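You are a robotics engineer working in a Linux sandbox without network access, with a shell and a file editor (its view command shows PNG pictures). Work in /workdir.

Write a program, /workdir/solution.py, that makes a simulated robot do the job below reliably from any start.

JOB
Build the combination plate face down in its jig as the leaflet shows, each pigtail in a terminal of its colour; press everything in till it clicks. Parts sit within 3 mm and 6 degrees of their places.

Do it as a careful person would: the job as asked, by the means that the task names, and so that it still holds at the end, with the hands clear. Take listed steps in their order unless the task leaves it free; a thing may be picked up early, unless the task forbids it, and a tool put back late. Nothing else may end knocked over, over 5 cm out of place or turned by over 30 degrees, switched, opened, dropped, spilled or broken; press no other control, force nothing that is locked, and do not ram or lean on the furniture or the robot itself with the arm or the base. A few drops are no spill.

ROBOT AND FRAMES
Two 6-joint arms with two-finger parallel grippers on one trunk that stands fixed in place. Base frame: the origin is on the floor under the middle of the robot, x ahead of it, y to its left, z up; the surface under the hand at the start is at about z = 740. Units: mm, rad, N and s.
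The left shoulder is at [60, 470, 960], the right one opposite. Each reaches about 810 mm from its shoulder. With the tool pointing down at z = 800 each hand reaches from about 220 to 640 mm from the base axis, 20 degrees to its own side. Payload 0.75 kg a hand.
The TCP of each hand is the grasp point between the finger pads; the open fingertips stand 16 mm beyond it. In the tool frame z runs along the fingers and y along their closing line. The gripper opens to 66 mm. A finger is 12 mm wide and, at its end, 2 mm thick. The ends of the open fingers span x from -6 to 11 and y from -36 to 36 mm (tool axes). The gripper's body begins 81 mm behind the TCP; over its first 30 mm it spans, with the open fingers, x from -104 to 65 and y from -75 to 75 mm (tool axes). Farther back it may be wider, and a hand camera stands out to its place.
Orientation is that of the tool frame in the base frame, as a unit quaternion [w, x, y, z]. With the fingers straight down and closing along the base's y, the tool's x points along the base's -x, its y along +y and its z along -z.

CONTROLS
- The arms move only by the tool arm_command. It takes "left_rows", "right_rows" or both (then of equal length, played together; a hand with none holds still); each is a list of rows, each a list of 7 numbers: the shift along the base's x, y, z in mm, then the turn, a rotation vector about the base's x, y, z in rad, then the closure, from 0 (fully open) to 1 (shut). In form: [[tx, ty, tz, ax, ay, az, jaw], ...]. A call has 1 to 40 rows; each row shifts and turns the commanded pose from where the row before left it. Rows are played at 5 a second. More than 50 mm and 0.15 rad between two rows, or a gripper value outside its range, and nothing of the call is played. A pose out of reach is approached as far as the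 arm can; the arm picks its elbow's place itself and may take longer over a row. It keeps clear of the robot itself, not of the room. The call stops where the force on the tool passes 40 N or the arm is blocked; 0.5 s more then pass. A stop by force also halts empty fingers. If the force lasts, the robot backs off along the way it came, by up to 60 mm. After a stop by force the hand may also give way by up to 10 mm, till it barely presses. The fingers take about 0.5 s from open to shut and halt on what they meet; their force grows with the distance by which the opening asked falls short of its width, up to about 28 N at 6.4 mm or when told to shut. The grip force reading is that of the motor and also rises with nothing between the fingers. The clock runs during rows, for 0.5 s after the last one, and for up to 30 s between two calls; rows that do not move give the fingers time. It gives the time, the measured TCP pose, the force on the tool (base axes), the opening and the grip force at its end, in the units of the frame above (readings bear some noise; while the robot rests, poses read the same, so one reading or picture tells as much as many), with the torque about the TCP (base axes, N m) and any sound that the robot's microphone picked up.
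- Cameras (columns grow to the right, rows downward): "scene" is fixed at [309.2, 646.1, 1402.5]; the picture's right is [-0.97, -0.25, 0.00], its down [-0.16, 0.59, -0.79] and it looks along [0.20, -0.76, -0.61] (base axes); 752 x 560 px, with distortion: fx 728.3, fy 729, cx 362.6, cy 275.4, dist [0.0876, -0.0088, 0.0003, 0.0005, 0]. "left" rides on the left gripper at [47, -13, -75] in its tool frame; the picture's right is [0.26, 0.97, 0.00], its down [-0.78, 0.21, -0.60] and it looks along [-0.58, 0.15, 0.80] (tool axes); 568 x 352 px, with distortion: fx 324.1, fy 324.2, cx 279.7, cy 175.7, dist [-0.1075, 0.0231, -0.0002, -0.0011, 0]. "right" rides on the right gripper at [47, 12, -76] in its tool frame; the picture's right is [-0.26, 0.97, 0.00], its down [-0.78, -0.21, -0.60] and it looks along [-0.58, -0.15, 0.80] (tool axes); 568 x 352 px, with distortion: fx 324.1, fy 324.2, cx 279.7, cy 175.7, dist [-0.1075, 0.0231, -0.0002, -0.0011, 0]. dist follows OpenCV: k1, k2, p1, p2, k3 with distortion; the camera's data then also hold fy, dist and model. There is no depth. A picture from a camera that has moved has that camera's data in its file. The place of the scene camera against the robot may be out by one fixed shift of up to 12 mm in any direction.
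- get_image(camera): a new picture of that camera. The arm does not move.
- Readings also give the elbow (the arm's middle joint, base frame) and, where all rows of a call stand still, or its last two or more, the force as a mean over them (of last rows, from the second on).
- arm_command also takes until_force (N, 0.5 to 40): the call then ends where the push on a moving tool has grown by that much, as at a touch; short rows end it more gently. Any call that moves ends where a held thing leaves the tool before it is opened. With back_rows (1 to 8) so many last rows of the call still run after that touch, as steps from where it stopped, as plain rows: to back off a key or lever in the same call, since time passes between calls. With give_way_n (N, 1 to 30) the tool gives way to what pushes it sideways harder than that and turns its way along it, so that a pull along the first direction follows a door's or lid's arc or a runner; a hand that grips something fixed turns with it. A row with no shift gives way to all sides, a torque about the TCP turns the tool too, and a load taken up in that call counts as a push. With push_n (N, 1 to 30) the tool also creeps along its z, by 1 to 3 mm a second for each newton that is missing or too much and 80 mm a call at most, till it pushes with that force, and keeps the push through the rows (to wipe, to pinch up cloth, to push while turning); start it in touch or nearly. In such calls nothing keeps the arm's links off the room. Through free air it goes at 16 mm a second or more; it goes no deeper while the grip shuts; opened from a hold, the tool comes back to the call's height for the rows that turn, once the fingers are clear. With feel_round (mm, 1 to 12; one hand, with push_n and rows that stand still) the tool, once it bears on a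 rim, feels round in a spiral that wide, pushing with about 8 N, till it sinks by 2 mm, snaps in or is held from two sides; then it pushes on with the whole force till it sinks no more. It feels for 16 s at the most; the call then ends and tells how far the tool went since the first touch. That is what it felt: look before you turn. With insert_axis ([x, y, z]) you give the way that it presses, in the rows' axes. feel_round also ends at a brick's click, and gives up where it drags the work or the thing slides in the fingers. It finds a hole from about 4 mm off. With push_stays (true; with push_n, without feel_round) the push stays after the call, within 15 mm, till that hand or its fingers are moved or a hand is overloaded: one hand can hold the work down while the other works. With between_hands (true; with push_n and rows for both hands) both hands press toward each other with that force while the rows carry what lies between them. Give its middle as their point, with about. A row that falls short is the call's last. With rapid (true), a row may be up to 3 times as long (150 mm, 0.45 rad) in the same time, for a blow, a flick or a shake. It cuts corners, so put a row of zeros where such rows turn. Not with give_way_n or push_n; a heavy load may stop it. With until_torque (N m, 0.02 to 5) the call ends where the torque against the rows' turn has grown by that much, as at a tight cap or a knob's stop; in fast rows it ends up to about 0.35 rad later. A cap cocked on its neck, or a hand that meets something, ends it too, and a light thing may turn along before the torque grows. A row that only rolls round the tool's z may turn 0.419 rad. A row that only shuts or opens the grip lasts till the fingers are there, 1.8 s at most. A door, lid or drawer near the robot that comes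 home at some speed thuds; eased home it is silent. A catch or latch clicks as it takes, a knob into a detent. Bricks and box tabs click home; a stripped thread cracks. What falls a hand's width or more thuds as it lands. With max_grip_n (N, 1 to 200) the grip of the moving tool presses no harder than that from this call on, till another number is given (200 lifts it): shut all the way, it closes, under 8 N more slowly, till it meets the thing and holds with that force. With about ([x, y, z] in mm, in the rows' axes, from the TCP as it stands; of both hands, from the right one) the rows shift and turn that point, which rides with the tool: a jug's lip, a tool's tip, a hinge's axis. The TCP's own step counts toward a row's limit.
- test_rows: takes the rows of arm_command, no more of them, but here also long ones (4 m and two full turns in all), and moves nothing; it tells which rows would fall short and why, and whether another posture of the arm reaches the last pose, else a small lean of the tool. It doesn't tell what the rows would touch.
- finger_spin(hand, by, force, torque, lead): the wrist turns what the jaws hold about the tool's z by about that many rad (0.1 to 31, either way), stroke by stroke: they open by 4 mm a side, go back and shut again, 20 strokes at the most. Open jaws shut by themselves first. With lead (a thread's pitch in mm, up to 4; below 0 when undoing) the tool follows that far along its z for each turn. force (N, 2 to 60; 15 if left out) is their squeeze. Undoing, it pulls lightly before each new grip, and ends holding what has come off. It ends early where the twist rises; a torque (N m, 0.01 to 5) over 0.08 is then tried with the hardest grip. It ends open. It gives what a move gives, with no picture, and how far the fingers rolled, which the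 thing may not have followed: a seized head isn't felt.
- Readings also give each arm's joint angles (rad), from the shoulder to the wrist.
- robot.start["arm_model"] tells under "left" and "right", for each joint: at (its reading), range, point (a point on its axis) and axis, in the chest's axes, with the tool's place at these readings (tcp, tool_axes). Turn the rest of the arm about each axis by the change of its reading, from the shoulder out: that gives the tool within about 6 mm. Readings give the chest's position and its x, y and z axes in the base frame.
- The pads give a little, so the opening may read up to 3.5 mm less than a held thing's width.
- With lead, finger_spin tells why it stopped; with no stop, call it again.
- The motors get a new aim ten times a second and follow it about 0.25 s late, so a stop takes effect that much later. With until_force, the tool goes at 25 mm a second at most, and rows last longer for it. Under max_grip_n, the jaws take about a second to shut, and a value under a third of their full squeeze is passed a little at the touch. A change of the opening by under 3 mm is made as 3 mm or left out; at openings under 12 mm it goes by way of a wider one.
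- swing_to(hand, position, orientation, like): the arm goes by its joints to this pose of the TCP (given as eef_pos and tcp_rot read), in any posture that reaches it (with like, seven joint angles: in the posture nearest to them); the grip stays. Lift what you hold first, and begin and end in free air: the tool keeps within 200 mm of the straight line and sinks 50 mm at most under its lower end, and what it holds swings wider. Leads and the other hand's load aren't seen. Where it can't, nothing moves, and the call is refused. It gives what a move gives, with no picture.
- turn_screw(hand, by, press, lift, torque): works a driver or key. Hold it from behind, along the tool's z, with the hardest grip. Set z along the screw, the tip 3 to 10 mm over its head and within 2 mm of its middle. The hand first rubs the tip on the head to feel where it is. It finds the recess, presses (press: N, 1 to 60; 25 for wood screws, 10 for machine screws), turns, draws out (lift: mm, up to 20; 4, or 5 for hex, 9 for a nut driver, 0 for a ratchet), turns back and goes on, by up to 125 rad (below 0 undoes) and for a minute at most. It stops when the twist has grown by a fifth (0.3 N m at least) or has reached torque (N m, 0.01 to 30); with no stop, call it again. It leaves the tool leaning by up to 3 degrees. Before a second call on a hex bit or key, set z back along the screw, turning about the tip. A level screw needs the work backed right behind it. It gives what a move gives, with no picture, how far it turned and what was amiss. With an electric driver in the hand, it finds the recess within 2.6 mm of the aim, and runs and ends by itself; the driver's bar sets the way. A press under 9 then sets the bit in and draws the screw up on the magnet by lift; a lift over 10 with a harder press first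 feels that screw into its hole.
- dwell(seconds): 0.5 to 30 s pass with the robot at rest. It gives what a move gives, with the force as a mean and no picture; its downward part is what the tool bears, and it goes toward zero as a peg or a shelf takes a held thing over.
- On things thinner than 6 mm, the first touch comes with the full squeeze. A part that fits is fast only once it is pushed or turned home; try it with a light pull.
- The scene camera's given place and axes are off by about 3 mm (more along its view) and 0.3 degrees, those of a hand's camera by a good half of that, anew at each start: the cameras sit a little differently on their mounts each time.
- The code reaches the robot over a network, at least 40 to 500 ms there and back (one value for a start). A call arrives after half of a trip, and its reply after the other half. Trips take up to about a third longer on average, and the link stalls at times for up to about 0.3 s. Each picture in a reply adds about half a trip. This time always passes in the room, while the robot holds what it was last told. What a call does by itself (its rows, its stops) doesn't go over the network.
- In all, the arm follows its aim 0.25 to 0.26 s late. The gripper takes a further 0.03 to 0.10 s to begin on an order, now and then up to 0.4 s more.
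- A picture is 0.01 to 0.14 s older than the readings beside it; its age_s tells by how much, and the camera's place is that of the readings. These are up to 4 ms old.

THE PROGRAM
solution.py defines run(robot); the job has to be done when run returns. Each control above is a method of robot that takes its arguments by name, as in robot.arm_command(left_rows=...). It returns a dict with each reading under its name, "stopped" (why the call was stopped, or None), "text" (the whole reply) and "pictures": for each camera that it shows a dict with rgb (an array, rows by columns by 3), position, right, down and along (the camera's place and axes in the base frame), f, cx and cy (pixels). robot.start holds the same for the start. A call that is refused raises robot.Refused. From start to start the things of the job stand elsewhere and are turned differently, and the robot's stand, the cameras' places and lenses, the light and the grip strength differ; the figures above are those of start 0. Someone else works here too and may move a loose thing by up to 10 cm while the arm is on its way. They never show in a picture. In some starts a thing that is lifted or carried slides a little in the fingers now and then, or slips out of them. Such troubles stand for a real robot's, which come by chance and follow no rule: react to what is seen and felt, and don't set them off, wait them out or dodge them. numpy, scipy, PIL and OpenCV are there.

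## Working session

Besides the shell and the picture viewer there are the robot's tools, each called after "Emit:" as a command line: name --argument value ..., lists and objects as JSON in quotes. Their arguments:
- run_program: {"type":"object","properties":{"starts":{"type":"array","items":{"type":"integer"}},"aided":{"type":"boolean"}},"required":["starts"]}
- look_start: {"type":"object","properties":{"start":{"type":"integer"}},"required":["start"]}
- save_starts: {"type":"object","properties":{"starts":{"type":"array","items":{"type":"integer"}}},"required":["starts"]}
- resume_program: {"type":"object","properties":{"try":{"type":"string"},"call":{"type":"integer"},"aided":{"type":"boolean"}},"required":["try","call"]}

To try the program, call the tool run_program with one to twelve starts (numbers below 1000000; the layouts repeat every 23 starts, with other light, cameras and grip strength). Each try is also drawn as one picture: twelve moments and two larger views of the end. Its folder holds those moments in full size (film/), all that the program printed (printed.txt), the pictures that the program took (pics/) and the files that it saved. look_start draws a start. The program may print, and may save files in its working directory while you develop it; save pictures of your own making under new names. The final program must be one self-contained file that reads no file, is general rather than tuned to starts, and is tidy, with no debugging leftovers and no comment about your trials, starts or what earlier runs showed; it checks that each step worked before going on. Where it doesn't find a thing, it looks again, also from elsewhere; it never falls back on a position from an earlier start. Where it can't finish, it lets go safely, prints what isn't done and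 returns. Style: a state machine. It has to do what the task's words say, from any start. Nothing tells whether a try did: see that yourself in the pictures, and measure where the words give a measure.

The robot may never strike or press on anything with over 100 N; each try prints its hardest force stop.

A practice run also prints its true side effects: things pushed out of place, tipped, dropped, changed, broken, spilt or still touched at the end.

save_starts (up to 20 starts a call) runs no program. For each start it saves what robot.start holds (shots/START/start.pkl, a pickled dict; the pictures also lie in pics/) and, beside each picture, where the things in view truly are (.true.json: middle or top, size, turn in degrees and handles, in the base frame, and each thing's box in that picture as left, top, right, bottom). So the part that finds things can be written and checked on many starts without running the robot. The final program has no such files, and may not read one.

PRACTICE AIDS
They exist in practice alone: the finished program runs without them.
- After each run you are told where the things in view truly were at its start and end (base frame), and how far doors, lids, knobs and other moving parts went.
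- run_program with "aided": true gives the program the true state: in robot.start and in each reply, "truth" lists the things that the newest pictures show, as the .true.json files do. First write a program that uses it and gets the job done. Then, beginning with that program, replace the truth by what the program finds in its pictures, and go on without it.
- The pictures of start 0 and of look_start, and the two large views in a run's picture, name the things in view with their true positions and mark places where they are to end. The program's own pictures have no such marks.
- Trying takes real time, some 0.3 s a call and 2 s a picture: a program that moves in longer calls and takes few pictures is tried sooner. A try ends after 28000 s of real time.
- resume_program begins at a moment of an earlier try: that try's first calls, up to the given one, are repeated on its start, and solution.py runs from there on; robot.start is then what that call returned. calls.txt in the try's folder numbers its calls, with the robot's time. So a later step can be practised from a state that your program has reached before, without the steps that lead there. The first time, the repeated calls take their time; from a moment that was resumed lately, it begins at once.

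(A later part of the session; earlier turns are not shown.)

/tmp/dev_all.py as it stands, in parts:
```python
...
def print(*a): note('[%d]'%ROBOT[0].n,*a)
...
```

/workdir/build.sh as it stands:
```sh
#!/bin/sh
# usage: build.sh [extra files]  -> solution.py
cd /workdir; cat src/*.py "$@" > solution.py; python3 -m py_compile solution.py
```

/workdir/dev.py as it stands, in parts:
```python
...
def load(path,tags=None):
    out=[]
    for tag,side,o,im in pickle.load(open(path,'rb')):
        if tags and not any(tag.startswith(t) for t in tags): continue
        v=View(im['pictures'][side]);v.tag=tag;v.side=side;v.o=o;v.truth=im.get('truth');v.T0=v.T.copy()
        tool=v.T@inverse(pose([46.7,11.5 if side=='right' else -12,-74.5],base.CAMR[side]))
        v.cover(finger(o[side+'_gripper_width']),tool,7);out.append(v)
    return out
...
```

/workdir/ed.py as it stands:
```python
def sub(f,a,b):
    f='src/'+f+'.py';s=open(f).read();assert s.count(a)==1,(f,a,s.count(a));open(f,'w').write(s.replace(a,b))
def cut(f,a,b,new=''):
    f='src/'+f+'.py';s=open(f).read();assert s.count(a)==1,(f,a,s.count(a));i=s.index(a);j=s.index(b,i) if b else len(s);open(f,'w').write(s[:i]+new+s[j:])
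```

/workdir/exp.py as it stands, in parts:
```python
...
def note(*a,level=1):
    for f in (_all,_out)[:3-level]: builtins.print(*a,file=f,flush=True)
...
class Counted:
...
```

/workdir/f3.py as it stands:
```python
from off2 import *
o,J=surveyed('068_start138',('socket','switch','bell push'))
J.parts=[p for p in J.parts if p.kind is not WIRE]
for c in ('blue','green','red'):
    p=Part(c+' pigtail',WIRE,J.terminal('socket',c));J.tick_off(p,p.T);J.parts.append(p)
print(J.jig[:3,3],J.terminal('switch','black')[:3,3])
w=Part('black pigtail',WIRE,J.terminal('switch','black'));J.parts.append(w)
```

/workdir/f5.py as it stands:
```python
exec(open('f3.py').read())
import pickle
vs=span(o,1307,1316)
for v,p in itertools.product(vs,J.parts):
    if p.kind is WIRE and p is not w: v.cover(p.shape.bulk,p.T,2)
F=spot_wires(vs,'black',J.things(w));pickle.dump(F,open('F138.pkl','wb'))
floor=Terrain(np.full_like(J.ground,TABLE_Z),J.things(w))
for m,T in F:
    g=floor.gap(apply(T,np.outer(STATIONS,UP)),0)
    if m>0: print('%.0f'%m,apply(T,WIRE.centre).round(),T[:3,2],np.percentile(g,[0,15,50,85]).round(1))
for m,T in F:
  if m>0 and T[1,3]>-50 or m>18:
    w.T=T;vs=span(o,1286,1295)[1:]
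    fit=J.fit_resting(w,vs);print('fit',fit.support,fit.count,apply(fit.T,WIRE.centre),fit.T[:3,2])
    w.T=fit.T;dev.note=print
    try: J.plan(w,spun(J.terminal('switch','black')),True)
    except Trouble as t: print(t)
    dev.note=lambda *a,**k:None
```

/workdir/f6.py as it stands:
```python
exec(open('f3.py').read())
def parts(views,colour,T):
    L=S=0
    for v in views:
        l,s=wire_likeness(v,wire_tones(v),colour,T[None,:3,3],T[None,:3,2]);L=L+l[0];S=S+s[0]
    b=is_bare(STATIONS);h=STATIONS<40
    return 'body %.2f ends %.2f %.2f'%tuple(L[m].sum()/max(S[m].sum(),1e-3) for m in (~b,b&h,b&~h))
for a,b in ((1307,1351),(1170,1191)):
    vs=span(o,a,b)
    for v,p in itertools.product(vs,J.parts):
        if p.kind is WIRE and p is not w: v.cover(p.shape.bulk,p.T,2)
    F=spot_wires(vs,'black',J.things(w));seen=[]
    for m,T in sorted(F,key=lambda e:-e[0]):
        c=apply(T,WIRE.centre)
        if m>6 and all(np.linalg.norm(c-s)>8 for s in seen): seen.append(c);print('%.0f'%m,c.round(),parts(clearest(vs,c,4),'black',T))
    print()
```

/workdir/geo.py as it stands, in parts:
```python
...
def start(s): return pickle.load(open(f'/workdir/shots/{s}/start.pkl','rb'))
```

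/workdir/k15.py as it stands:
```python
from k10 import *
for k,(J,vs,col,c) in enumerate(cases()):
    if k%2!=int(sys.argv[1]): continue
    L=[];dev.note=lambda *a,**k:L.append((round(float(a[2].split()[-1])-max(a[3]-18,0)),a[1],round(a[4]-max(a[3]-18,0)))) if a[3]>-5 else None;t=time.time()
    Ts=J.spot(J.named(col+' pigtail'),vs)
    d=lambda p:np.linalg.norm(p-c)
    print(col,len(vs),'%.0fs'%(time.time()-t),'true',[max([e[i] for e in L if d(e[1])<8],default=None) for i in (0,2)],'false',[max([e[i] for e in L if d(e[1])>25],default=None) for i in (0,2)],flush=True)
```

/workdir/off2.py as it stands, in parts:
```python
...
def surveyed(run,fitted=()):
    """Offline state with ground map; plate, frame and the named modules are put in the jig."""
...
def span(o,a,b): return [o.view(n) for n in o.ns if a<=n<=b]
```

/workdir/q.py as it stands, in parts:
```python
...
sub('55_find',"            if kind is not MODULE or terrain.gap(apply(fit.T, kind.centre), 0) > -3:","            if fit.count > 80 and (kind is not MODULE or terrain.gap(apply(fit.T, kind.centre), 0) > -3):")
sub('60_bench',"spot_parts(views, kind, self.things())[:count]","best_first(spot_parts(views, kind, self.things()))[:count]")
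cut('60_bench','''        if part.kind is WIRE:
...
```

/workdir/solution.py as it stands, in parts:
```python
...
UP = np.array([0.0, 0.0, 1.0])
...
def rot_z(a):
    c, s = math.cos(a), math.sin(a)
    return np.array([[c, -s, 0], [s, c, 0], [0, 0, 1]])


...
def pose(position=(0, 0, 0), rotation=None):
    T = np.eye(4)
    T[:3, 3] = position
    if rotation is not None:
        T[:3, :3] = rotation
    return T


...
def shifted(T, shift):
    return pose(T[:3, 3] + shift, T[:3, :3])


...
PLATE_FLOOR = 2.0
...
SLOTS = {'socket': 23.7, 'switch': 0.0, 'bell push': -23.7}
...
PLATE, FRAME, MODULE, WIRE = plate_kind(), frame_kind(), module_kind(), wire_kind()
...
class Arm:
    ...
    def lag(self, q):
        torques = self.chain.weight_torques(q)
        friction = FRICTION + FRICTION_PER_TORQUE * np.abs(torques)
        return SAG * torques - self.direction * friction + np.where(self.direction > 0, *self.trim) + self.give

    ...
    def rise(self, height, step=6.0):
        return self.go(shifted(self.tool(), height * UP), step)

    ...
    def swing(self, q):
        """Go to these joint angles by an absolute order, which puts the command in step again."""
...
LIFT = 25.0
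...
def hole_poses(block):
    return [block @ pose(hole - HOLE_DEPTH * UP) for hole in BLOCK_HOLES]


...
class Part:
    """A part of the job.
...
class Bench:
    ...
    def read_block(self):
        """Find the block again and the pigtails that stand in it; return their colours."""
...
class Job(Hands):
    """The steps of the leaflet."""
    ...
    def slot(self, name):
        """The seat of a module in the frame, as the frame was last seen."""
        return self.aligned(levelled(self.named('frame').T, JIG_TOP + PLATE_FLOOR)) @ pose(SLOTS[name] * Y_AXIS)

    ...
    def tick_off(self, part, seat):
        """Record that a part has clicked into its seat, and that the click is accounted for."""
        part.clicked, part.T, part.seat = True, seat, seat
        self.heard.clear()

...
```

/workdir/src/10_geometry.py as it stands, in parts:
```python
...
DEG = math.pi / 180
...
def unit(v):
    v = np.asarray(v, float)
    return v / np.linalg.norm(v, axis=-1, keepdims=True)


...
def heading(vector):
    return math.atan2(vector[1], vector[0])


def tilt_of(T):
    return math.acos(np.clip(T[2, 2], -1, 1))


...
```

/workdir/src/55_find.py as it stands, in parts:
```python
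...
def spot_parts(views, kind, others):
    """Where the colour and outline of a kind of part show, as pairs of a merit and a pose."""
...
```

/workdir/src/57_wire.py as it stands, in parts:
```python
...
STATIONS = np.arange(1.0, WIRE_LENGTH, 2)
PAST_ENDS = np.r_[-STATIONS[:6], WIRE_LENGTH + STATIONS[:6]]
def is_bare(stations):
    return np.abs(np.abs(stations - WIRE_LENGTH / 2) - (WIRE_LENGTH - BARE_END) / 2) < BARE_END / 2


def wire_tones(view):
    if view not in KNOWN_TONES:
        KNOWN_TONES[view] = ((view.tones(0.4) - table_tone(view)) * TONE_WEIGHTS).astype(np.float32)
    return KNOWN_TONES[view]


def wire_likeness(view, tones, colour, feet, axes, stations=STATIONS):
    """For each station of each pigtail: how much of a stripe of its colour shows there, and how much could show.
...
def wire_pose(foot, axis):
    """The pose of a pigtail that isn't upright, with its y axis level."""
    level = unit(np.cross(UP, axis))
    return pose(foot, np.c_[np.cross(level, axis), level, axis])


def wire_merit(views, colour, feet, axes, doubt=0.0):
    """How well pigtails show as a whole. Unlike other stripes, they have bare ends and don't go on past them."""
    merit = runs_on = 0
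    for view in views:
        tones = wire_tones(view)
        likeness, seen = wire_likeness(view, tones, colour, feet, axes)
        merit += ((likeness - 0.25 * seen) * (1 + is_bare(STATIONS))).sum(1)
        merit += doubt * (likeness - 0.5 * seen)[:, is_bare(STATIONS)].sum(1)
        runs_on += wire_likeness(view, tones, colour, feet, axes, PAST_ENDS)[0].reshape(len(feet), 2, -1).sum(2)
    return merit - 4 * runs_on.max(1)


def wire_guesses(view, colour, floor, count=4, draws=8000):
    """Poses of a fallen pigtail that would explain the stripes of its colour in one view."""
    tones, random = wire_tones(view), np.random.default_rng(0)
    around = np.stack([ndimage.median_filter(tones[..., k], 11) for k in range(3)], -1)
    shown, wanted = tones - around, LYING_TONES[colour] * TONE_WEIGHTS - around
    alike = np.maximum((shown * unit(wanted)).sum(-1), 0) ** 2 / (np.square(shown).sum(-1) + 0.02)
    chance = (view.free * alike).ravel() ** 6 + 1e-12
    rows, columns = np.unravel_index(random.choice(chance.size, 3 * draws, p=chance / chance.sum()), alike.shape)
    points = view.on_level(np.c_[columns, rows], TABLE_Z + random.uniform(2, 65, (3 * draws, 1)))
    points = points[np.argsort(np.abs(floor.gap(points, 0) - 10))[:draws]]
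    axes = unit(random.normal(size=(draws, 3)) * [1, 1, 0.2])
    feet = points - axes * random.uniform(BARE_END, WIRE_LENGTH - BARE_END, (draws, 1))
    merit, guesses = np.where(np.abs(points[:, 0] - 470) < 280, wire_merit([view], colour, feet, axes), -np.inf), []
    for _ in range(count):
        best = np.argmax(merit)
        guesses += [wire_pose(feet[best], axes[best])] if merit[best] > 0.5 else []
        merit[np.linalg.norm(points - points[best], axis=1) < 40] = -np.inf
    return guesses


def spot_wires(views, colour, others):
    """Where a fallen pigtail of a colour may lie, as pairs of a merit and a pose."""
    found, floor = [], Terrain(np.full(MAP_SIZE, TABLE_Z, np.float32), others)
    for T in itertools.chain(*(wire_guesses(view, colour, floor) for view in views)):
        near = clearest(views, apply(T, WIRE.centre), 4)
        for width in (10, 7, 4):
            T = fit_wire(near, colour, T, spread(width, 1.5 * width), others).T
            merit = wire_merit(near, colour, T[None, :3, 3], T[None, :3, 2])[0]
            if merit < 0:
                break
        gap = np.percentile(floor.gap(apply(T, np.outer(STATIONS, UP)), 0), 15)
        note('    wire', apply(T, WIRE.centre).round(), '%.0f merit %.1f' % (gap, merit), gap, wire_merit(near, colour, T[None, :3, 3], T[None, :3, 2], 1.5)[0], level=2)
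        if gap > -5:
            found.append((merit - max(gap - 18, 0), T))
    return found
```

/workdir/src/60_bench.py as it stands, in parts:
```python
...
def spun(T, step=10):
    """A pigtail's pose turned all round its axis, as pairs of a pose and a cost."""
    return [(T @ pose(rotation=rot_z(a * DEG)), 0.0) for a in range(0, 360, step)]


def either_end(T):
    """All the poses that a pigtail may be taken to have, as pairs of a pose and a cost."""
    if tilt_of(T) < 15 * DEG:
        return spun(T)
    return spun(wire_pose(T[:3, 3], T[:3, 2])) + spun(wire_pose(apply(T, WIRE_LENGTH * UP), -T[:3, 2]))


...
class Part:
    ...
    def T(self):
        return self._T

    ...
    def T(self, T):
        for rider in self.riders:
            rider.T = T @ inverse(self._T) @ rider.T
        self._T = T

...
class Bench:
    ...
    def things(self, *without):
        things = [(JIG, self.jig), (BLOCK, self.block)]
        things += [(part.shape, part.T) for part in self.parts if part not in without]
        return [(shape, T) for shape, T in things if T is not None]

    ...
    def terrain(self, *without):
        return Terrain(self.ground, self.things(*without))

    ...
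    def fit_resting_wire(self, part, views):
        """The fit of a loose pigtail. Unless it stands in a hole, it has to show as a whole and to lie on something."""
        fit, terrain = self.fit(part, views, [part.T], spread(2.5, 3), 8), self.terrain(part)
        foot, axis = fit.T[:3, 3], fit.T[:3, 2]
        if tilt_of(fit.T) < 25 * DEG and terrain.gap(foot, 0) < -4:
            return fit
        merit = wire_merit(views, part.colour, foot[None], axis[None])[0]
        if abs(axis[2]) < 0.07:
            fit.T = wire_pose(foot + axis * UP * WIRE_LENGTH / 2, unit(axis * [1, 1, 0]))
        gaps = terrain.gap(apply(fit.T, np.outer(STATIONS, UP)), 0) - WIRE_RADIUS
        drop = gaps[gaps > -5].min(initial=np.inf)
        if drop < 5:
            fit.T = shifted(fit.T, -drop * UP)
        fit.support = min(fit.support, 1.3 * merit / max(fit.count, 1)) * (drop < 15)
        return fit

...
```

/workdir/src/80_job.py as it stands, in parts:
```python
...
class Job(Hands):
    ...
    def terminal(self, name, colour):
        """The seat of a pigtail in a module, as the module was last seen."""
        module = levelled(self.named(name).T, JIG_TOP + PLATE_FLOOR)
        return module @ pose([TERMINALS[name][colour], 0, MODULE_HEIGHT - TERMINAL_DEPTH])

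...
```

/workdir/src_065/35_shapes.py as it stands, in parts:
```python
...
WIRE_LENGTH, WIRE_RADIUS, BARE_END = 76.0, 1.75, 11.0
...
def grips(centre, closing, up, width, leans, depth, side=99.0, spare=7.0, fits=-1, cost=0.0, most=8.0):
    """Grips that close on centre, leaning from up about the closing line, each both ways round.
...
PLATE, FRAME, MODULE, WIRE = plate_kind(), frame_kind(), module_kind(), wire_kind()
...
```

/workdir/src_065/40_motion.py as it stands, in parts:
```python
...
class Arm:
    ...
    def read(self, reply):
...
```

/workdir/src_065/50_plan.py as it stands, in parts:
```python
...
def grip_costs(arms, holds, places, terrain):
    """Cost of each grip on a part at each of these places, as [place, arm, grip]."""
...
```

```bash
cd /workdir && sed -i "s/^    if k%2!=int(sys.argv\[1\]): continue/&\n    for p in J.parts: vars(p).update(dict(dict(tried=[],riders=[],_T=vars(p).get('T')),**vars(p)))/" k15.py && (timeout 560 python3 k15.py 0 > o1.txt 2>&1 &  timeout 560 python3 k15.py 1 > o2.txt 2>&1; wait); cat o1.txt o2.txt | tail -n 24
```

```text
black 14 101s true [49, 54] false [16, 9]
yellow 14 60s true [46, 52] false [6, 11]
Traceback (most recent call last):
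  File "/workdir/k15.py", line 2, in <module>
    for k,(J,vs,col,c) in enumerate(cases()):
                          ~~~~~~~~~^^^^^^^^^
  File "/workdir/k10.py", line 7, in cases
    R=[d for d in records('runs/%s/log.pkl'%run) if d['tag'] in('search','near','far') and lo<d['n']<hi]
                  ~~~~~~~^^^^^^^^^^^^^^^^^^^^^^^
  File "/workdir/dev.py", line 68, in records
    f=open(path,'rb')
FileNotFoundError: [Errno 2] No such file or directory: 'runs/042_start3/log.pkl'
brown 14 104s true [33, 38] false [10, 12]
white 14 84s true [31, 36] false [12, 19]
Traceback (most recent call last):
  File "/workdir/k15.py", line 2, in <module>
    for k,(J,vs,col,c) in enumerate(cases()):
                          ~~~~~~~~~^^^^^^^^^
  File "/workdir/k10.py", line 7, in cases
    R=[d for d in records('runs/%s/log.pkl'%run) if d['tag'] in('search','near','far') and lo<d['n']<hi]
                  ~~~~~~~^^^^^^^^^^^^^^^^^^^^^^^
  File "/workdir/dev.py", line 68, in records
    f=open(path,'rb')
FileNotFoundError: [Errno 2] No such file or directory: 'runs/042_start3/log.pkl'
```

```bash
cd /workdir && python3 - <<'E'
from ed import *
cut('57_wire',"def wire_merit(","def wire_guesses(",'''def wire_merit(views, colour, feet, axes, strict=False):
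    """How well pigtails show as a whole. Unlike other stripes, they have bare ends and don't go on past them."""
    merit = ends = runs_on = 0
    for view in views:
        tones = wire_tones(view)
        likeness, seen = wire_likeness(view, tones, colour, feet, axes)
        merit += ((likeness - 0.25 * seen) * (1 + is_bare(STATIONS))).sum(1)
        ends += (likeness - 0.45 * seen) @ is_bare(STATIONS)
        runs_on += wire_likeness(view, tones, colour, feet, axes, PAST_ENDS)[0].reshape(len(feet), 2, -1).sum(2)
    return merit - 4 * runs_on.max(1) + 1.5 * strict * np.minimum(ends, 0)


''')
sub('57_wire',", gap, wire_merit(near, colour, T[None, :3, 3], T[None, :3, 2], 1.5)[0], level=2)",", gap, merit, level=2)")
sub('57_wire',"""            merit = wire_merit(near, colour, T[None, :3, 3], T[None, :3, 2])[0]
            if merit < 0:
                break
""","""            if wire_merit(near, colour, T[None, :3, 3], T[None, :3, 2])[0] < 0:
                break
        merit = wire_merit(near, colour, T[None, :3, 3], T[None, :3, 2], strict=True)[0]
""")
sub('60_bench',"merit = wire_merit(views, part.colour, foot[None], axis[None])[0]","merit = wire_merit(views, part.colour, foot[None], axis[None], strict=True)[0]")
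E
grep -n "def wire_guesses" -B3 src/57_wire.py | head; (timeout 560 python3 k15.py 0 > o1.txt 2>/dev/null &  (timeout 560 python3 k15.py 1 2>/dev/null; ) > o2.txt; wait); cat o1.txt o2.txt; python3 f6.py;  python3 f5.py | tail -n 5
```

```text
84-    return merit - 4 * runs_on.max(1) + 1.5 * strict * np.minimum(ends, 0)
85-
86-
87:def wire_guesses(view, colour, floor, count=4, draws=8000):
black 14 103s true [49, 49] false [11, 11]
yellow 14 59s true [46, 46] false [6, 6]
brown 14 104s true [33, 33] false [7, 7]
white 14 82s true [31, 31] false [12, 12]
[485.16 -29.1  757.48] [495.16 -29.11 780.5 ]
27 [479.   2. 796.] body 0.64 ends 0.55 0.77
6 [484. -71. 784.] body 0.56 ends 0.24 0.22

74 [383. -36. 741.] body 0.84 ends 0.72 0.68
25 [484. -65. 775.] body 0.78 ends 0.15 0.01
14 [ 484. -352.  754.] body 0.76 ends 0.02 0.00

22 [479.  -1. 798.] [-0.38  0.92  0.03] [ 3.3  3.6  4.3 36.3]
fit 0.5439264219564004 100.4285293299041 [478.73   2.27 795.25] [-0.37  0.93 -0.  ]
  move right cost 4.9 width 3.5 own 2.0 lean [45, 45] True [495. -29. 780.]
fit 0.5487742063111506 99.6834416323841 [478.79   1.47 795.25] [-0.38  0.93 -0.  ]
  move right cost 4.9 width 3.5 own 2.0 lean [45, 45] True [495. -29. 780.]
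```

```bash
cd /workdir && cat > f7.py <<'E'
exec(open('f3.py').read())
ax=unit(np.array([-.375,.927,0]));w.T=wire_pose(np.array([478.8,2,795.25])-ax*WIRE_LENGTH/2,ax)
t=J.terrain(w);S=[T for T,_ in either_end(w.T)];G=[T for T,_ in spun(J.terminal('switch','black'))]
a=grip_costs(J.arms,WIRE.grips,S,t).min(0);b=grip_costs(J.arms,WIRE.grips,G,t).min(0)
print(WIRE_LENGTH)
for key,g in itertools.groupby(range(len(WIRE.grips)),lambda k:(WIRE.grips[k].centre,WIRE.grips[k].cost)):
    g=list(g);print([float(x) for x in key[0]],key[1],a[:,g].min(1),b[:,g].min(1),(a+b)[:,g].min(1))
E
python3 f7.py
```

```text
[485.16 -29.1  757.48] [495.16 -29.11 780.5 ]
76.0
[0.0, 0.0, 42.0] 0.0 [inf inf] [0.26  inf] [inf inf]
[0.0, 0.0, 50.0] 0.15 [inf inf] [0.26  inf] [inf inf]
[2.5, 0.0, 50.0] 0.3 [ inf 1.71] [0.24  inf] [inf inf]
[2.5, 0.0, 58.0] 0.45 [ inf 0.91] [0.14  inf] [inf inf]
[2.5, 0.0, 62.0] 1.0 [ inf 0.91] [0.14 2.06] [inf  5.]
[0.0, 0.0, 43.0] 2.0 [inf 0.9] [1.41 4.11] [ inf 5.33]
[0.0, 0.0, 55.0] 2.0 [0.88 0.25] [1.41 2.2 ] [2.85 3.59]
[0.0, 0.0, 62.0] 2.5 [0.53 0.09] [1.41 1.4 ] [2.84 3.05]
[0.0, 0.0, 72.0] 4.0 [0.22 0.06] [1.41 1.37] [2.83 3.03]
```

```bash
cd /workdir && cat > callof.py <<'E'
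"""callof.py RUN pic... : call numbers of pictures"""
import glob,os,sys
R='/workdir/runs/'+sys.argv[1]
g=[l.split() for l in open(R+'/calls.txt') if 'get_image' in l]
ns=sorted(int(os.path.basename(f).split('_')[0]) for f in glob.glob(R+'/pics/*.png') if not os.path.basename(f).startswith('000_'))
a,b=map(int,sys.argv[2:4]);print(' '.join(f'{n}:{c[0]}' for n,c in zip(ns,g) if a<=n<=b))
E
python3 callof.py 068_start139 330 480; head -n 12 runs/068_start139/printed.txt | tr '\n' '|'; echo; python3 callof.py 068_start141 690 770;  head -n 14 runs/068_start141/printed.txt | tr '\n' '|'; echo; cat f2.py; ls src; cat src/9* | head -50
```

```text
332:292 335:295 341:300 369:327 372:330 378:335 409:365 412:368 415:371 418:374 421:377 436:391 437:392 446:401 447:402 466:420 469:423 472:426 475:429 479:432
Step: look round|Step: lay plate|Step: lay frame|Step: try frame|Trouble: the socket was not found|Step: try frame|Trouble: the socket was not found|Step: try frame|Trouble: the socket was not found|Step: try frame|Trouble: the socket was not found|Step: try frame|
690:636 699:645 700:646 727:673 730:676 734:679 750:695 753:698 756:701 759:704 762:707 765:710
Step: look round|Step: lay plate|Step: lay frame|Trouble: there is no place to look from|Step: lay frame|Step: try frame|Trouble: the socket is no longer there|Step: try frame|Trouble: the socket slipped out of the fingers|Step: try frame|Step: click frame|Step: fit module|Step: fit module|Step: fit module|
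from off2 import *
D={'141':('068_start141',('socket','switch'),[(759,771),(759,806),(759,857),(870,879)]),'123':('062_start123',('socket','switch'),[(960,969),(960,1003)]),'139':('068_start139',(),[(472,483),(472,518)])}
bf=dev.best_first
for k in sys.argv[1:]:
    run,fitted,spans=D[k];dev.best_first=bf;o,J=surveyed(run,fitted);p=Part('module',MODULE,np.eye(4));J.parts.append(p)
    dev.best_first=lambda f:sorted(f,key=lambda e:-e[0])
    for a,b in spans:
        vs=span(o,a,b)
        print(k,len(vs),'; '.join('%.2f %s t%d'%(m,apply(T,MODULE.centre).round().astype(int),tilt_of(T)/DEG) for m,T in J.spot(p,vs)[:4]),flush=True)
    if k=='139':
        p.name='socket';p.seat=J.slot('socket');p.T=shifted(p.seat,14*UP);vs=span(o,466,469);f=J.fit_resting(p,vs);print(f.support,f.count,apply(f.T,MODULE.centre),tilt_of(f.T)/DEG,shares(vs,MODULE,f.T))
    if k=='141':
        p.T=J.slot('bell push');vs=span(o,883,889);f=J.fit_resting(p,vs);print('slot',f.support,f.count,apply(f.T,MODULE.centre),tilt_of(f.T)/DEG,shares(vs,MODULE,f.T))
10_geometry.py
20_arm.py
30_vision.py
32_colours.py
35_shapes.py
40_motion.py
50_plan.py
55_find.py
57_wire.py
60_bench.py
70_hands.py
80_job.pycat: 'src/9*': No such file or directory
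```

```bash
cd /workdir && cat exp.py | head -70; python3 - <<'E'
import json,glob
for n in (139,141):
    for f in glob.glob(f'shots/{n}/pics/*scene*.true.json')+glob.glob(f'shots/{n}/*scene*.true.json'):
        d=json.load(open(f));d=d if isinstance(d,list) else d.get('things',d)
        for t in d:
            if any(k in str(t.get('name')) for k in ('socket','switch','bell')): print(n,{k:v for k,v in t.items() if k not in('box','size')})
E
grep -n "class Arm" -A32 src/40_motion.py | cut -d- -f2-
```

```text
import warnings;warnings.simplefilter("ignore",DeprecationWarning)


import pickle,builtins,zlib,io,traceback,time as _time
_out=open('out.txt','w');_all=open('all.txt','w')
np.set_printoptions(precision=2,suppress=True,linewidth=200)
ROBOT=[None]
def note(*a,level=1):
    for f in (_all,_out)[:3-level]: builtins.print(*a,file=f,flush=True)
def print(*a): note('[%d]'%ROBOT[0].n,*a)
def twist(A,B): return '[%.1f %.1f %.1f | %.1f %.1f %.1f]'%tuple(difference(A,B)*[1,1,1,57.3,57.3,57.3])
_log=open('log.pkl','wb')
def keep(tag,v,**kw):
    pickle.dump(dict(tag=tag,n=ROBOT[0].n,side=v.arm.side,rgb=v.rgb.astype(np.uint8),free=np.packbits(v.free),focal=v.focal,centre=v.centre,dist=v.dist,T=v.T,q=v.q,tool=v.arm.tool(v.q),opening=v.arm.opening,**kw),_log);_log.flush()
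class Counted:
    def __init__(s,robot,n=0): s.r=robot;s.n=n;s.start=robot.start;s.Refused=robot.Refused;ROBOT[0]=s
    def __getattr__(s,k):
        f=getattr(s.r,k)
        def g(**kw):
            s.n+=1;r=f(**kw)
            if r.get('stopped') or r.get('heard') or 'out of reach' in r['text']: note('      (%d %s: %s / %s)'%(s.n,k,(r.get('stopped') or '')[:70],r.get('heard')),*([r[h+k2] for h in ('right','left') if h in (r.get('stopped') or '') for k2 in ('_wrist_force','_joint angles')]))
            if 'truth' in r: watch(s.n,k,r)
            return r
        return g
_seen={};JOB=[None]
def watch(n,k,r):
    J=JOB[0];held=[a.load[0] for a in J.arms if a.load] if J else []
    words=[{PLATE:'face plate',FRAME:'frame',MODULE:' module$',WIRE:p.name}[p.kind] for p in held];moved=[]
    for x in r['truth']:
        if 'centre' not in x: continue
        v=np.array([*x['centre'],x.get('tilt',0)/1.5],float);o=_seen.get(x['name'])
        if o is None or np.abs(v-o).max()>2.5:
            _seen[x['name']]=v
            if o is not None:
                mine=any(w in x['name']+'$' for w in words)
                note('      truth',n,k,x['name'],x['centre'],x.get('tilt'),level=2)
                if not mine and not any(w in m for m in moved for w in ('plate',)): moved.append('%s %s t%d'%(x['name'],(v-o)[:3].astype(int).tolist(),x.get('tilt',0)))
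    if moved: note('      TRUTH',n,'; '.join(moved))
_G=dict(PLATE=PLATE,FRAME=FRAME,MODULE=MODULE,WIRE=WIRE)
class _P(pickle.Pickler):
    def persistent_id(s,o):
        if isinstance(o,Counted): return 'robot'
        if o is ROBOT[0].Refused: return 'Refused'
        if isinstance(o,Kind): return [k for k in _G if _G[k] is o][0]
        if isinstance(o,type) and globals().get(o.__name__) is o and o.__name__!='Rotation': return o.__name__
class _U(pickle.Unpickler):
    def persistent_load(s,k): return ROBOT[0] if k=='robot' else ROBOT[0].Refused if k=='Refused' else globals()[k]
def checkpoint(job,state):
    JOB[0]=job
    b=io.BytesIO();_P(b).dump((job,state));open('ck%d.pkl'%ROBOT[0].n,'wb').write(zlib.compress(b.getvalue(),1))
def restore(robot,path):
    Counted(robot,int(path.split('ck')[-1][:-4]));return _U(io.BytesIO(zlib.decompress(open(path,'rb').read()))).load()
RESUME=[]
def patch(job,state): return state
def upgrade(job):
    for a in job.arms: a.__dict__.setdefault('in_step',True)
    for p in job.parts:
        p.__dict__.setdefault('riders',[])
        if 'T' in p.__dict__: p._T=p.__dict__.pop('T')
    job.setbacks=(Trouble,job.robot.Refused)
    for p in job.parts: p.__dict__.setdefault('presses',0);p.__dict__.setdefault('tried',[])
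def run(robot):
    try:
        if robot.start['time']>0:
            def age(p):
                j=restore(robot,'/workdir/runs/'+p+'.pkl')[0];return abs(max(a.reply['time'] for a in j.arms)-robot.start['time'])+sum(100*np.abs(a.q-np.array(robot.start[a.side+'_joint angles'])[SEVEN]).max() for a in j.arms)
            job,state=restore(robot,'/workdir/runs/'+min(RESUME,key=age)+'.pkl');upgrade(job);job.run(patch(job,state))
        else: Job(Counted(robot)).run()
    except Exception: note(traceback.format_exc())
139 {'name': 'white socket module', 'centre': [653.0, -69.0, 751.0], 'yaw': 132.0, 'tilt': 90, 'foot_top_z': [740.0, 762.0]}
139 {'name': 'cream switch module', 'centre': [491.0, -237.0, 751.0], 'yaw': 121.0, 'tilt': 90, 'foot_top_z': [740.0, 762.0]}
139 {'name': 'grey bell push module', 'centre': [657.0, -263.0, 751.0], 'yaw': -56.0, 'tilt': 90, 'foot_top_z': [740.0, 762.0]}
141 {'name': 'white socket module', 'centre': [425.0, -310.0, 751.0], 'yaw': 9.0, 'tilt': 90, 'foot_top_z': [740.0, 762.0]}
141 {'name': 'cream switch module', 'centre': [407.0, -222.0, 751.0], 'yaw': 76.0, 'tilt': 90, 'foot_top_z': [740.0, 762.0]}
141 {'name': 'grey bell push module', 'centre': [620.0, -69.0, 751.0], 'yaw': 71.0, 'tilt': 90, 'foot_top_z': [740.0, 762.0]}
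23:class Arm:
    """One arm. Poses given to it and taken from it are true poses, not those that it reads."""

    def __init__(self, robot, side, heard):
        self.robot, self.side, self.chain, self.heard = robot, side, Chain(side), heard
        self.offsets = np.zeros(6)
        self.base = self.footing = np.eye(4)
        self.read(robot.start)
        self.given_mount = inverse(self.chain.tool(self.q)) @ View(robot.start['pictures'][side]).T
        self.mount = self.given_mount
        self.direction = np.ones(6)
        self.trim, self.give = np.zeros((2, 6)), np.zeros(6)
        self.command, self.in_step = self.q - self.lag(self.q), True
        self.jaw = 0.0
        self.load = self.grip = None

    def read(self, reply):
        side = self.side
        q = np.array(reply[side + '_joint angles'])[SEVEN]
        w, x, y, z = reply[side + '_tcp_rot']
        self.q = self.fuse(q, pose(reply[side + '_eef_pos'], Rotation.from_quat([x, y, z, w]).as_matrix()))
        self.opening = reply[side + '_gripper_width']
        self.wrench = np.r_[reply[side + '_wrist_force'], np.multiply(reply[side + '_wrist_torque'], 1000)]
        self.heard += [reply['heard']] if reply.get('heard') else []
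        self.reply = reply

    def fuse(self, q, T):
        """The joint angles that agree best with a reading of the joints and one of the pose."""
        scale = np.array([0.15] * 3 + [0.001] * 3)
        J = self.chain.jacobian(q) / scale[:, None]
        return q + np.linalg.solve(J.T @ J + np.eye(6) / 0.0007 ** 2, J.T @ (difference(T, self.chain.tool(q)) / scale))

    def tool(self, q=None):
```

```bash
cd /workdir && sed -n '360,365p;414,420p' runs/068_start139/calls.txt | tr '\n' '|'; echo; sed -n '688,695p' runs/068_start141/calls.txt | tr '\n' '|'; echo
python3 - <<'E'
from off2 import *
o,J=surveyed('068_start139',());vs=span(o,409,421)
print([(round(m,2),T[:3,3].round(),round(heading(T[:3,0])/DEG),round(tilt_of(T)/DEG)) for m,T in sorted(spot_parts(vs,MODULE,J.things()),key=lambda e:-e[0])[:2]])
vs=span(o,369,378)
print([(round(m,2),T[:3,3].round(),round(heading(T[:3,0])/DEG),round(tilt_of(T)/DEG)) for m,T in sorted(spot_parts(vs,MODULE,J.things()),key=lambda e:-e[0])[:2]])
E
```

```text
360 685.8 s arm_command|361 687.5 s arm_command|362 690.4 s arm_command|363 691.3 s swing_to|364 692.8 s arm_command|365 692.9 s get_image|414 771.6 s arm_command|415 776.7 s arm_command|416 777.6 s swing_to|417 781.3 s arm_command|418 782.2 s swing_to|419 783.7 s arm_command|420 783.8 s get_image|
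688 1142.6 s arm_command|689 1144.5 s arm_command|690 1147.1 s arm_command|691 1148.7 s arm_command|692 1152.5 s arm_command|693 1153.4 s swing_to|694 1155.8 s arm_command|695 1155.8 s get_image|
[(np.float64(1.82), array([ 350., -118.,  740.]), -149, 0), (np.float64(1.44), array([395., -33., 743.]), -120, 1)]
[(np.float64(2.06), array([395., -31., 740.]), 60, 1), (np.float64(1.81), array([303.,  16., 751.]), -119, 90)]
```

```bash
cd /workdir && cat > r4.py <<'E'
def run(robot):
    try:
        t=robot.start['time'];case={1991.7:'138',687.5:'139a',771.6:'139b',1148.7:'141'};case=case[min(case,key=lambda k:abs(k-t))];n=case[:3]
        d=pickle.load(open('/workdir/cache_068_start%s.pkl'%n,'rb'));R=type('R',(),dict(start=pickle.load(open('/workdir/shots/%s/start.pkl'%n,'rb')),Refused=robot.Refused));J=Job(R);J.robot=Counted(robot);now=robot.dwell(seconds=0.5)
        for a,s in zip(J.arms,d['arms']):
            vars(a).update(s);a.robot=J.robot;a.read(now);a.jaw=float(np.clip(1-a.opening/66,0,1));a.command=a.q-a.lag(a.q);a.swing(a.q)
        J.ground,J.jig,J.block=d['ground'],d['jig'],d['block']
        J.parts=[Part('plate',PLATE,J.jig),Part('frame',FRAME,shifted(J.jig,PLATE_FLOOR*UP))]
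        J.parts+=[Part(m,MODULE,J.slot(m)) for m in {'138':SLOTS,'139':(),'141':('socket','switch')}[n]]
        if n=='138': J.parts+=[Part(c+' pigtail',WIRE,J.terminal('socket',c)) for c in ('blue','green','red')]
        for p in J.parts: J.tick_off(p,p.T)
        if n=='138':
            J.parts+=[Part('black pigtail',WIRE,J.terminal('switch','black'))]+[Part(c+' pigtail',WIRE,T) for c,T in zip(('brown','yellow','white'),hole_poses(J.block))]
            J.arms[0].rise(LIFT);note(list(J.read_block()));J.run('fit_pigtail');return
        J.parts+=[Part('pigtail',WIRE,T) for T in hole_poses(J.block)]
        if n=='141':
            J.parts+=[Part('bell push',MODULE,pose([620,-69,775]))];J.run('fit_module');return
        J.parts[0].clicked=False;J.parts[1].clicked=case=='139b'
        J.parts+=[Part('module',MODULE,pose([395,-32,740],rot_z(60*DEG))),Part('module',MODULE,pose([657,-263,740],rot_z(34*DEG))@MODULE.rests[1])]
        s=Part('socket',MODULE,pose([350,-118,740],rot_z(-149*DEG)));J.parts.append(s)
        if case=='139b': s.seat=J.slot('socket');s.T=shifted(s.seat,14*UP)
        J.run('try_frame')
    except Exception: note(traceback.format_exc())
E
./build.sh exp.py r4.py
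```

```text
(no output)
```

Emit:
resume_program --try "068_start138" --call 1215

```text
start 138: the program ran to its end; ended at 2621 s after 364 calls; force stops 0; side effects: none; picture: runs/070_start138/film.png
truly, at the start (base frame, mm): white face plate middle [313.0, -52.0, 744.0], turned 64.0 degrees; black module frame middle [558.0, 168.0, 761.0], turned -129.0 degrees; white socket module middle [311.0, -208.0, 751.0], turned 84.0 degrees; cream switch module middle [624.0, -107.0, 751.0], turned 88.0 degrees; grey bell push module middle [628.0, -34.0, 751.0], turned 68.0 degrees; blue pigtail middle [548.0, -168.0, 788.0], turned -90.0 degrees; green pigtail middle [549.0, -200.0, 788.0], turned -90.0 degrees; red pigtail middle [511.0, -167.0, 788.0], turned -90.0 degrees; black pigtail middle [548.0, -232.0, 788.0], turned -90.0 degrees; brown pigtail middle [511.0, -198.0, 788.0], turned -90.0 degrees; yellow pigtail middle [547.0, -264.0, 788.0], turned -90.0 degrees; white pigtail middle [512.0, -232.0, 788.0], turned -90.0 degrees; third blue terminal lever middle [443.0, -364.0, 776.0], turned to 60.0 degrees (shut 0.0, open 60.0); third orange terminal lever middle [460.0, -356.0, 776.0], turned to 60.0 degrees (shut 0.0, open 60.0); second blue terminal lever middle [452.0, -382.0, 776.0], turned to 60.0 degrees (shut 0.0, open 60.0); second orange terminal lever middle [469.0, -374.0, 776.0], turned to 60.0 degrees (shut 0.0, open 60.0)
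truly, at the end (base frame, mm): white face plate middle [491.0, -29.0, 762.0], turned -90.0 degrees; black module frame middle [491.0, -29.0, 768.0], turned -90.0 degrees; white socket module middle [491.0, -5.0, 775.0], turned -90.0 degrees; cream switch module middle [491.0, -29.0, 775.0], turned -90.0 degrees; grey bell push module middle [491.0, -53.0, 775.0], turned -90.0 degrees; blue pigtail middle [504.0, -5.0, 819.0], turned 10.0 degrees; green pigtail middle [491.0, -5.0, 819.0], turned -52.0 degrees; red pigtail middle [478.0, -5.0, 819.0], turned -145.0 degrees; black pigtail middle [501.0, -29.0, 819.0], turned -101.0 degrees; brown pigtail middle [481.0, -29.0, 819.0], turned -122.0 degrees; yellow pigtail middle [501.0, -53.0, 819.0], turned -16.0 degrees; white pigtail middle [481.0, -53.0, 819.0], turned -30.0 degrees; second blue terminal lever middle [452.0, -382.0, 776.0], turned to 60.0 degrees (shut 0.0, open 60.0); third blue terminal lever middle [443.0, -364.0, 776.0], turned to 60.0 degrees (shut 0.0, open 60.0); first blue terminal lever middle [460.0, -399.0, 776.0], turned to 60.0 degrees (shut 0.0, open 60.0); second orange terminal lever middle [469.0, -374.0, 776.0], turned to 60.0 degrees (shut 0.0, open 60.0)
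truly, parts that move: third blue terminal lever turns from 0 (shut) to 60 (open) degrees: 60 at the start, 60 to 60 on the way, 60 at the end; third orange terminal lever turns from 0 (shut) to 60 (open) degrees: 60 at the start, 60 to 60 on the way, 60 at the end; second blue terminal lever turns from 0 (shut) to 60 (open) degrees: 60 at the start, 60 to 60 on the way, 60 at the end; second orange terminal lever turns from 0 (shut) to 60 (open) degrees: 60 at the start, 60 to 60 on the way, 60 at the end; first blue terminal lever turns from 0 (shut) to 60 (open) degrees: 60 at the start, 60 to 60 on the way, 60 at the end; first orange terminal lever turns from 0 (shut) to 60 (open) degrees: 60 at the start, 60 to 60 on the way, 60 at the end
```

```bash
cd /workdir; head -n 24 runs/070_start138/out.txt | cut -c1-170; grep -c Trouble runs/070_start138/out.txt; tail -n 1 runs/070_start138/out.txt; ls runs | tail -n 3; grep -c "case=" solution.py
```

```text
  block 0.83 [-0.4 0.2 1.1 | 0.1 -0.1 0.1]
['yellow', 'brown', 'white']
[15] Step: fit pigtail
  locate plate 0.77 n632 [485.5 -28.6 763.1] moved [0.3 0.5 1.3 | -0.2 0.2 -0.2]
  sits plate [0.4 0.5 1.3 | -0.2 0.2 -0.2]
  locate black pigtail 0.12 n40 [489.6 -23.1 820.6] moved [-0.1 4.3 2.5 | -2.6 -8.2 0.8]
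  block 0.86 [-0.1 0.1 0.0 | 0.0 -0.0 -0.0]
  locate black pigtail 0.56 n97 [479.3   1.7 795.2] moved [0.7 0.7 -1.3 | 1.2 -4.3 -0.6]
  move right cost 4.9 width 3.5 own 2.0 lean [45, 45] True [495. -29. 780.]
  hover 0.72 n29 [-0.6 1.1 -0.6 | 0.2 0.0 0.4]
  take left 0.4 [-0.7 1.5 0.4 | 0.3 0.0 0.3]
    width 2.2 of 3.5
  held 0.53 n75 [1.9 -1.3 1.2 | -0.2 -1.6 -0.6] dist 141 face 0.69
  held 0.52 n65 [0.1 -0.5 -0.5 | 0.3 0.4 -1.1] dist 165 face 0.70
  enter [1.9 1.1 17.4 | 1.2 0.7 -0.1]
  entered left 2.4 [-0.4 -0.2 2.4 | 0.6 1.5 0.2] 1.0
      (139 arm_command:  / snap)
  pressed 15 Fz 15 [ 2.4  0.9  0.8  0.7 -0.7] ['snap']
[143] Step: fit pigtail
  locate plate 0.86 n761 [485.9 -28.5 762.7] moved [0.5 0.3 0.8 | -0.0 -0.2 0.1]
  sits plate [0.7 0.6 0.8 | 0.0 -0.2 -0.0]
  locate brown pigtail 0.77 n65 [ 505.6 -198.   787.5] moved [-0.2 -0.1 -0.1 | -0.0 0.2 0.0]
  move right cost 0.6 width 3.5 own 0.45 lean [10, 10] True [476. -29. 780.]
  hover 0.77 n27 [0.1 0.0 -0.0 | -0.6 0.3 -0.0]
0
[363] The plate is built.
068_start140
068_start141
070_start138
3
```

Emit:
resume_program --try "068_start139" --call 414

```text
start 139: the program ran to its end; ended at 2173 s after 859 calls; force stops 0; side effects: none; picture: runs/071_start139/film.png
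truly, at the start (base frame, mm): white face plate middle [375.0, -47.0, 744.0], turned 73.0 degrees; black module frame middle [533.0, 211.0, 760.0], turned 37.0 degrees; white socket module middle [653.0, -69.0, 751.0], turned 132.0 degrees; cream switch module middle [491.0, -237.0, 751.0], turned 121.0 degrees; grey bell push module middle [657.0, -263.0, 751.0], turned -56.0 degrees; blue pigtail middle [598.0, -168.0, 788.0], turned -90.0 degrees; green pigtail middle [599.0, -200.0, 788.0], turned -90.0 degrees; red pigtail middle [561.0, -167.0, 788.0], turned -90.0 degrees; black pigtail middle [598.0, -232.0, 788.0], turned -90.0 degrees; brown pigtail middle [561.0, -199.0, 788.0], turned -90.0 degrees; yellow pigtail middle [597.0, -264.0, 788.0], turned -90.0 degrees; white pigtail middle [562.0, -232.0, 788.0], turned -90.0 degrees; third blue terminal lever middle [493.0, -364.0, 776.0], turned to 60.0 degrees (shut 0.0, open 60.0); third orange terminal lever middle [510.0, -356.0, 776.0], turned to 60.0 degrees (shut 0.0, open 60.0); second blue terminal lever middle [501.0, -382.0, 776.0], turned to 60.0 degrees (shut 0.0, open 60.0); second orange terminal lever middle [519.0, -374.0, 776.0], turned to 60.0 degrees (shut 0.0, open 60.0)
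truly, at the end (base frame, mm): white face plate middle [539.0, -31.0, 762.0], turned 90.0 degrees; black module frame middle [539.0, -31.0, 768.0], turned -90.0 degrees; white socket module middle [539.0, -7.0, 775.0], turned -90.0 degrees; cream switch module middle [539.0, -31.0, 775.0], turned -90.0 degrees; grey bell push module middle [539.0, -55.0, 775.0], turned -90.0 degrees; blue pigtail middle [552.0, -7.0, 819.0], turned -37.0 degrees; green pigtail middle [539.0, -7.0, 819.0], turned -65.0 degrees; red pigtail middle [526.0, -7.0, 819.0], turned -47.0 degrees; black pigtail middle [549.0, -31.0, 819.0], turned -51.0 degrees; brown pigtail middle [529.0, -30.0, 819.0], turned -78.0 degrees; yellow pigtail middle [549.0, -55.0, 819.0], turned -57.0 degrees; white pigtail middle [529.0, -55.0, 819.0], turned -34.0 degrees; third blue terminal lever middle [493.0, -364.0, 776.0], turned to 60.0 degrees (shut 0.0, open 60.0); second blue terminal lever middle [501.0, -382.0, 776.0], turned to 60.0 degrees (shut 0.0, open 60.0); first blue terminal lever middle [510.0, -400.0, 776.0], turned to 60.0 degrees (shut 0.0, open 60.0); third orange terminal lever middle [510.0, -356.0, 776.0], turned to 60.0 degrees (shut 0.0, open 60.0)
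truly, parts that move: third blue terminal lever turns from 0 (shut) to 60 (open) degrees: 60 at the start, 60 to 60 on the way, 60 at the end; third orange terminal lever turns from 0 (shut) to 60 (open) degrees: 60 at the start, 60 to 60 on the way, 60 at the end; second blue terminal lever turns from 0 (shut) to 60 (open) degrees: 60 at the start, 60 to 60 on the way, 60 at the end; second orange terminal lever turns from 0 (shut) to 60 (open) degrees: 60 at the start, 60 to 60 on the way, 60 at the end; first blue terminal lever turns from 0 (shut) to 60 (open) degrees: 60 at the start, 60 to 60 on the way, 60 at the end; first orange terminal lever turns from 0 (shut) to 60 (open) degrees: 60 at the start, 60 to 60 on the way, 60 at the end
```

```bash
cd /workdir; head -n 22 runs/071_start139/out.txt | cut -c1-150; grep Trouble runs/071_start139/out.txt; tail -n 1 runs/071_start139/out.txt
```

```text
[2] Step: try frame
  locate socket 0.74 n662 [545.5  -4.7 783.3] moved [-0.5 -7.0 -2.8 | -42.0 -0.1 0.0]
  move left cost 2.2 width 40 own 0.0 lean [42, 0] True [320.   8. 740.]
  hover 0.56 n233 [-0.3 -0.7 0.4 | -0.3 0.3 0.2]
  take left -1.7 [-0.4 0.7 -1.6 | 0.4 0.1 0.2]
  take left -1.1 [-1.4 0.5 -1.2 | -0.4 0.6 -0.0]
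    width 39.6 of 40
  set down left 0.1
  locate module 0.75 n369 [319.3   8.3 757.6] moved [-0.6 0.7 0.5 | -0.1 0.0 -0.7]
  rings socket 0.06, next switch 0.50
  locate frame 0.51 n1822 [546.3 -33.3 768.9] moved [0.4 -0.5 1.5 | -0.0 -1.1 -0.4]
  locate frame 0.48 n2726 [546.5 -33.4 769.8] moved [0.5 -0.6 2.4 | 0.2 -0.3 -0.4]
  locate frame 0.53 n2401 [546.3 -33.  769. ] moved [0.3 -0.2 1.6 | 0.0 -0.1 -0.1]
  move right cost 7.6 width 40 own 0.0 lean [0, 0] False [320.   8. 740.]
  hover 0.79 n372 [0.4 0.5 -0.3 | 0.1 0.1 -0.2]
  take left -1.1 [-0.6 -1.3 -1.1 | -0.8 0.3 0.2]
    width 39.6 of 40
  set down left -0.7
  locate socket 0.78 n729 [319.7   7.8 757.6] moved [0.8 0.1 1.2 | 0.2 -0.2 0.2]
  rings socket 0.03, next switch 0.48
  move right cost 2.7 width 40 own 0.0 lean [40, 40] True [546.  -9. 760.]
  hover 0.78 n328 [0.0 0.2 -0.4 | 0.2 0.5 0.2]
[858] The plate is built.
```

Emit:
resume_program --try "068_start139" --call 361

```text
start 139: the program ran to its end; ended at 1998 s after 830 calls; force stops 0; side effects: none; picture: runs/072_start139/film.png
truly, at the start (base frame, mm): white face plate middle [375.0, -47.0, 744.0], turned 73.0 degrees; black module frame middle [533.0, 211.0, 760.0], turned 37.0 degrees; white socket module middle [653.0, -69.0, 751.0], turned 132.0 degrees; cream switch module middle [491.0, -237.0, 751.0], turned 121.0 degrees; grey bell push module middle [657.0, -263.0, 751.0], turned -56.0 degrees; blue pigtail middle [598.0, -168.0, 788.0], turned -90.0 degrees; green pigtail middle [599.0, -200.0, 788.0], turned -90.0 degrees; red pigtail middle [561.0, -167.0, 788.0], turned -90.0 degrees; black pigtail middle [598.0, -232.0, 788.0], turned -90.0 degrees; brown pigtail middle [561.0, -199.0, 788.0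], turned -90.0 degrees; yellow pigtail middle [597.0, -264.0, 788.0], turned -90.0 degrees; white pigtail middle [562.0, -232.0, 788.0], turned -90.0 degrees; third blue terminal lever middle [493.0, -364.0, 776.0], turned to 60.0 degrees (shut 0.0, open 60.0); third orange terminal lever middle [510.0, -356.0, 776.0], turned to 60.0 degrees (shut 0.0, open 60.0); second blue terminal lever middle [501.0, -382.0, 776.0], turned to 60.0 degrees (shut 0.0, open 60.0); second orange terminal lever middle [519.0, -374.0, 776.0], turned to 60.0 degrees (shut 0.0, open 60.0)
truly, at the end (base frame, mm): white face plate middle [540.0, -29.0, 762.0], turned 90.0 degrees; black module frame middle [540.0, -29.0, 768.0], turned -90.0 degrees; white socket module middle [541.0, -5.0, 775.0], turned -90.0 degrees; cream switch module middle [540.0, -29.0, 775.0], turned -91.0 degrees; grey bell push module middle [540.0, -53.0, 775.0], turned -90.0 degrees; blue pigtail middle [554.0, -5.0, 819.0], turned -48.0 degrees; green pigtail middle [541.0, -5.0, 819.0], turned -63.0 degrees; red pigtail middle [528.0, -6.0, 819.0], turned -28.0 degrees; black pigtail middle [550.0, -30.0, 819.0], turned -36.0 degrees; brown pigtail middle [530.0, -29.0, 819.0], turned -136.0 degrees; yellow pigtail middle [550.0, -54.0, 819.0], turned -2.0 degrees; white pigtail middle [530.0, -54.0, 819.0], turned -28.0 degrees; third blue terminal lever middle [493.0, -364.0, 776.0], turned to 60.0 degrees (shut 0.0, open 60.0); second blue terminal lever middle [501.0, -382.0, 776.0], turned to 60.0 degrees (shut 0.0, open 60.0); first blue terminal lever middle [510.0, -400.0, 776.0], turned to 60.0 degrees (shut 0.0, open 60.0); third orange terminal lever middle [510.0, -356.0, 776.0], turned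 to 60.0 degrees (shut 0.0, open 60.0)
truly, parts that move: third blue terminal lever turns from 0 (shut) to 60 (open) degrees: 60 at the start, 60 to 60 on the way, 60 at the end; third orange terminal lever turns from 0 (shut) to 60 (open) degrees: 60 at the start, 60 to 60 on the way, 60 at the end; second blue terminal lever turns from 0 (shut) to 60 (open) degrees: 60 at the start, 60 to 60 on the way, 60 at the end; second orange terminal lever turns from 0 (shut) to 60 (open) degrees: 60 at the start, 60 to 60 on the way, 60 at the end; first blue terminal lever turns from 0 (shut) to 60 (open) degrees: 60 at the start, 60 to 60 on the way, 60 at the end; first orange terminal lever turns from 0 (shut) to 60 (open) degrees: 60 at the start, 60 to 60 on the way, 60 at the end
```

```bash
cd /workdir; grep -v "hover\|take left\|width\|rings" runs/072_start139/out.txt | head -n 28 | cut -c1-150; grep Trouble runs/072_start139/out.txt
```

```text
[2] Step: try frame
  locate socket 0.77 n723 [ 349.7 -117.2  757.3] moved [-0.3 0.8 0.3 | -0.0 0.0 -0.1]
  locate frame 0.52 n1564 [546.6 -33.8 770.4] moved [0.7 -1.0 3.0 | 0.0 0.0 -0.1]
  held 0.81 n486 [-0.2 0.4 -0.3 | -0.3 0.2 -0.2] dist 207 face 0.86
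  held 0.72 n473 [0.6 0.0 -0.0 | -0.2 -0.1 -0.1] dist 216 face 0.86
  enter [-0.2 -0.2 19.7 | -0.2 0.0 0.4]
  entered left 9.9 [-0.3 1.7 9.9 | -0.0 0.2 0.1] 4.6
  pressed 4 Fz 5 [9.9] []
  locate socket 0.79 n707 [546.7  -7.9 788.1] moved [0.2 0.6 1.8 | 0.1 -0.2 0.1]
  sits socket [-0.1 2.2 11.6 | 0.0 0.0 0.2]
  sits socket [-0.1 2.2 11.6 | 0.0 0.0 0.2]
[64] Step: click frame
  locate frame 0.52 n1503 [547.  -32.3 770. ] moved [0.4 1.4 -0.4 | -0.0 0.0 -0.0]
      (88 arm_command:  / snap)
  pressed 26 Fz 23 [-1.1 -1.2 -1.3 -1.4 -1.4 -2.4] ['snap']
[92] Step: fit module
  locate socket 0.80 n725 [546.   -8.6 786.9] moved [-0.8 -0.7 -1.2 | -0.0 0.0 -0.1]
  locate plate 0.89 n645 [546.1 -33.  763. ] moved [0.2 -0.3 1.1 | -0.3 -0.1 -0.2]
  sits plate [0.2 -0.2 1.1 | -0.2 -0.1 -0.2]
  sits socket [-0.3 0.6 10.4 | 0.0 0.0 0.1]
      (134 arm_command:  / snap)
  pressed 26 Fz 20 [ 9.5  7.6  4.2  3.4  2.5 -0.9] ['snap']
[138] Step: fit module
  locate module 0.73 n476 [395.3 -30.7 757.6] moved [0.3 1.3 0.6 | 0.0 0.0 -0.2]
  locate plate 0.89 n683 [546.6 -32.2 763.1] moved [0.5 0.7 1.3 | -0.2 0.0 0.1]
  sits plate [0.6 0.6 1.3 | -0.2 0.1 -0.0]
  sits switch [-151.1 1.8 -18.9 | -0.0 0.0 -119.9]
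  held 0.71 n444 [-0.0 1.0 0.8 | 0.3 0.1 0.2] dist 207 face 0.81
```

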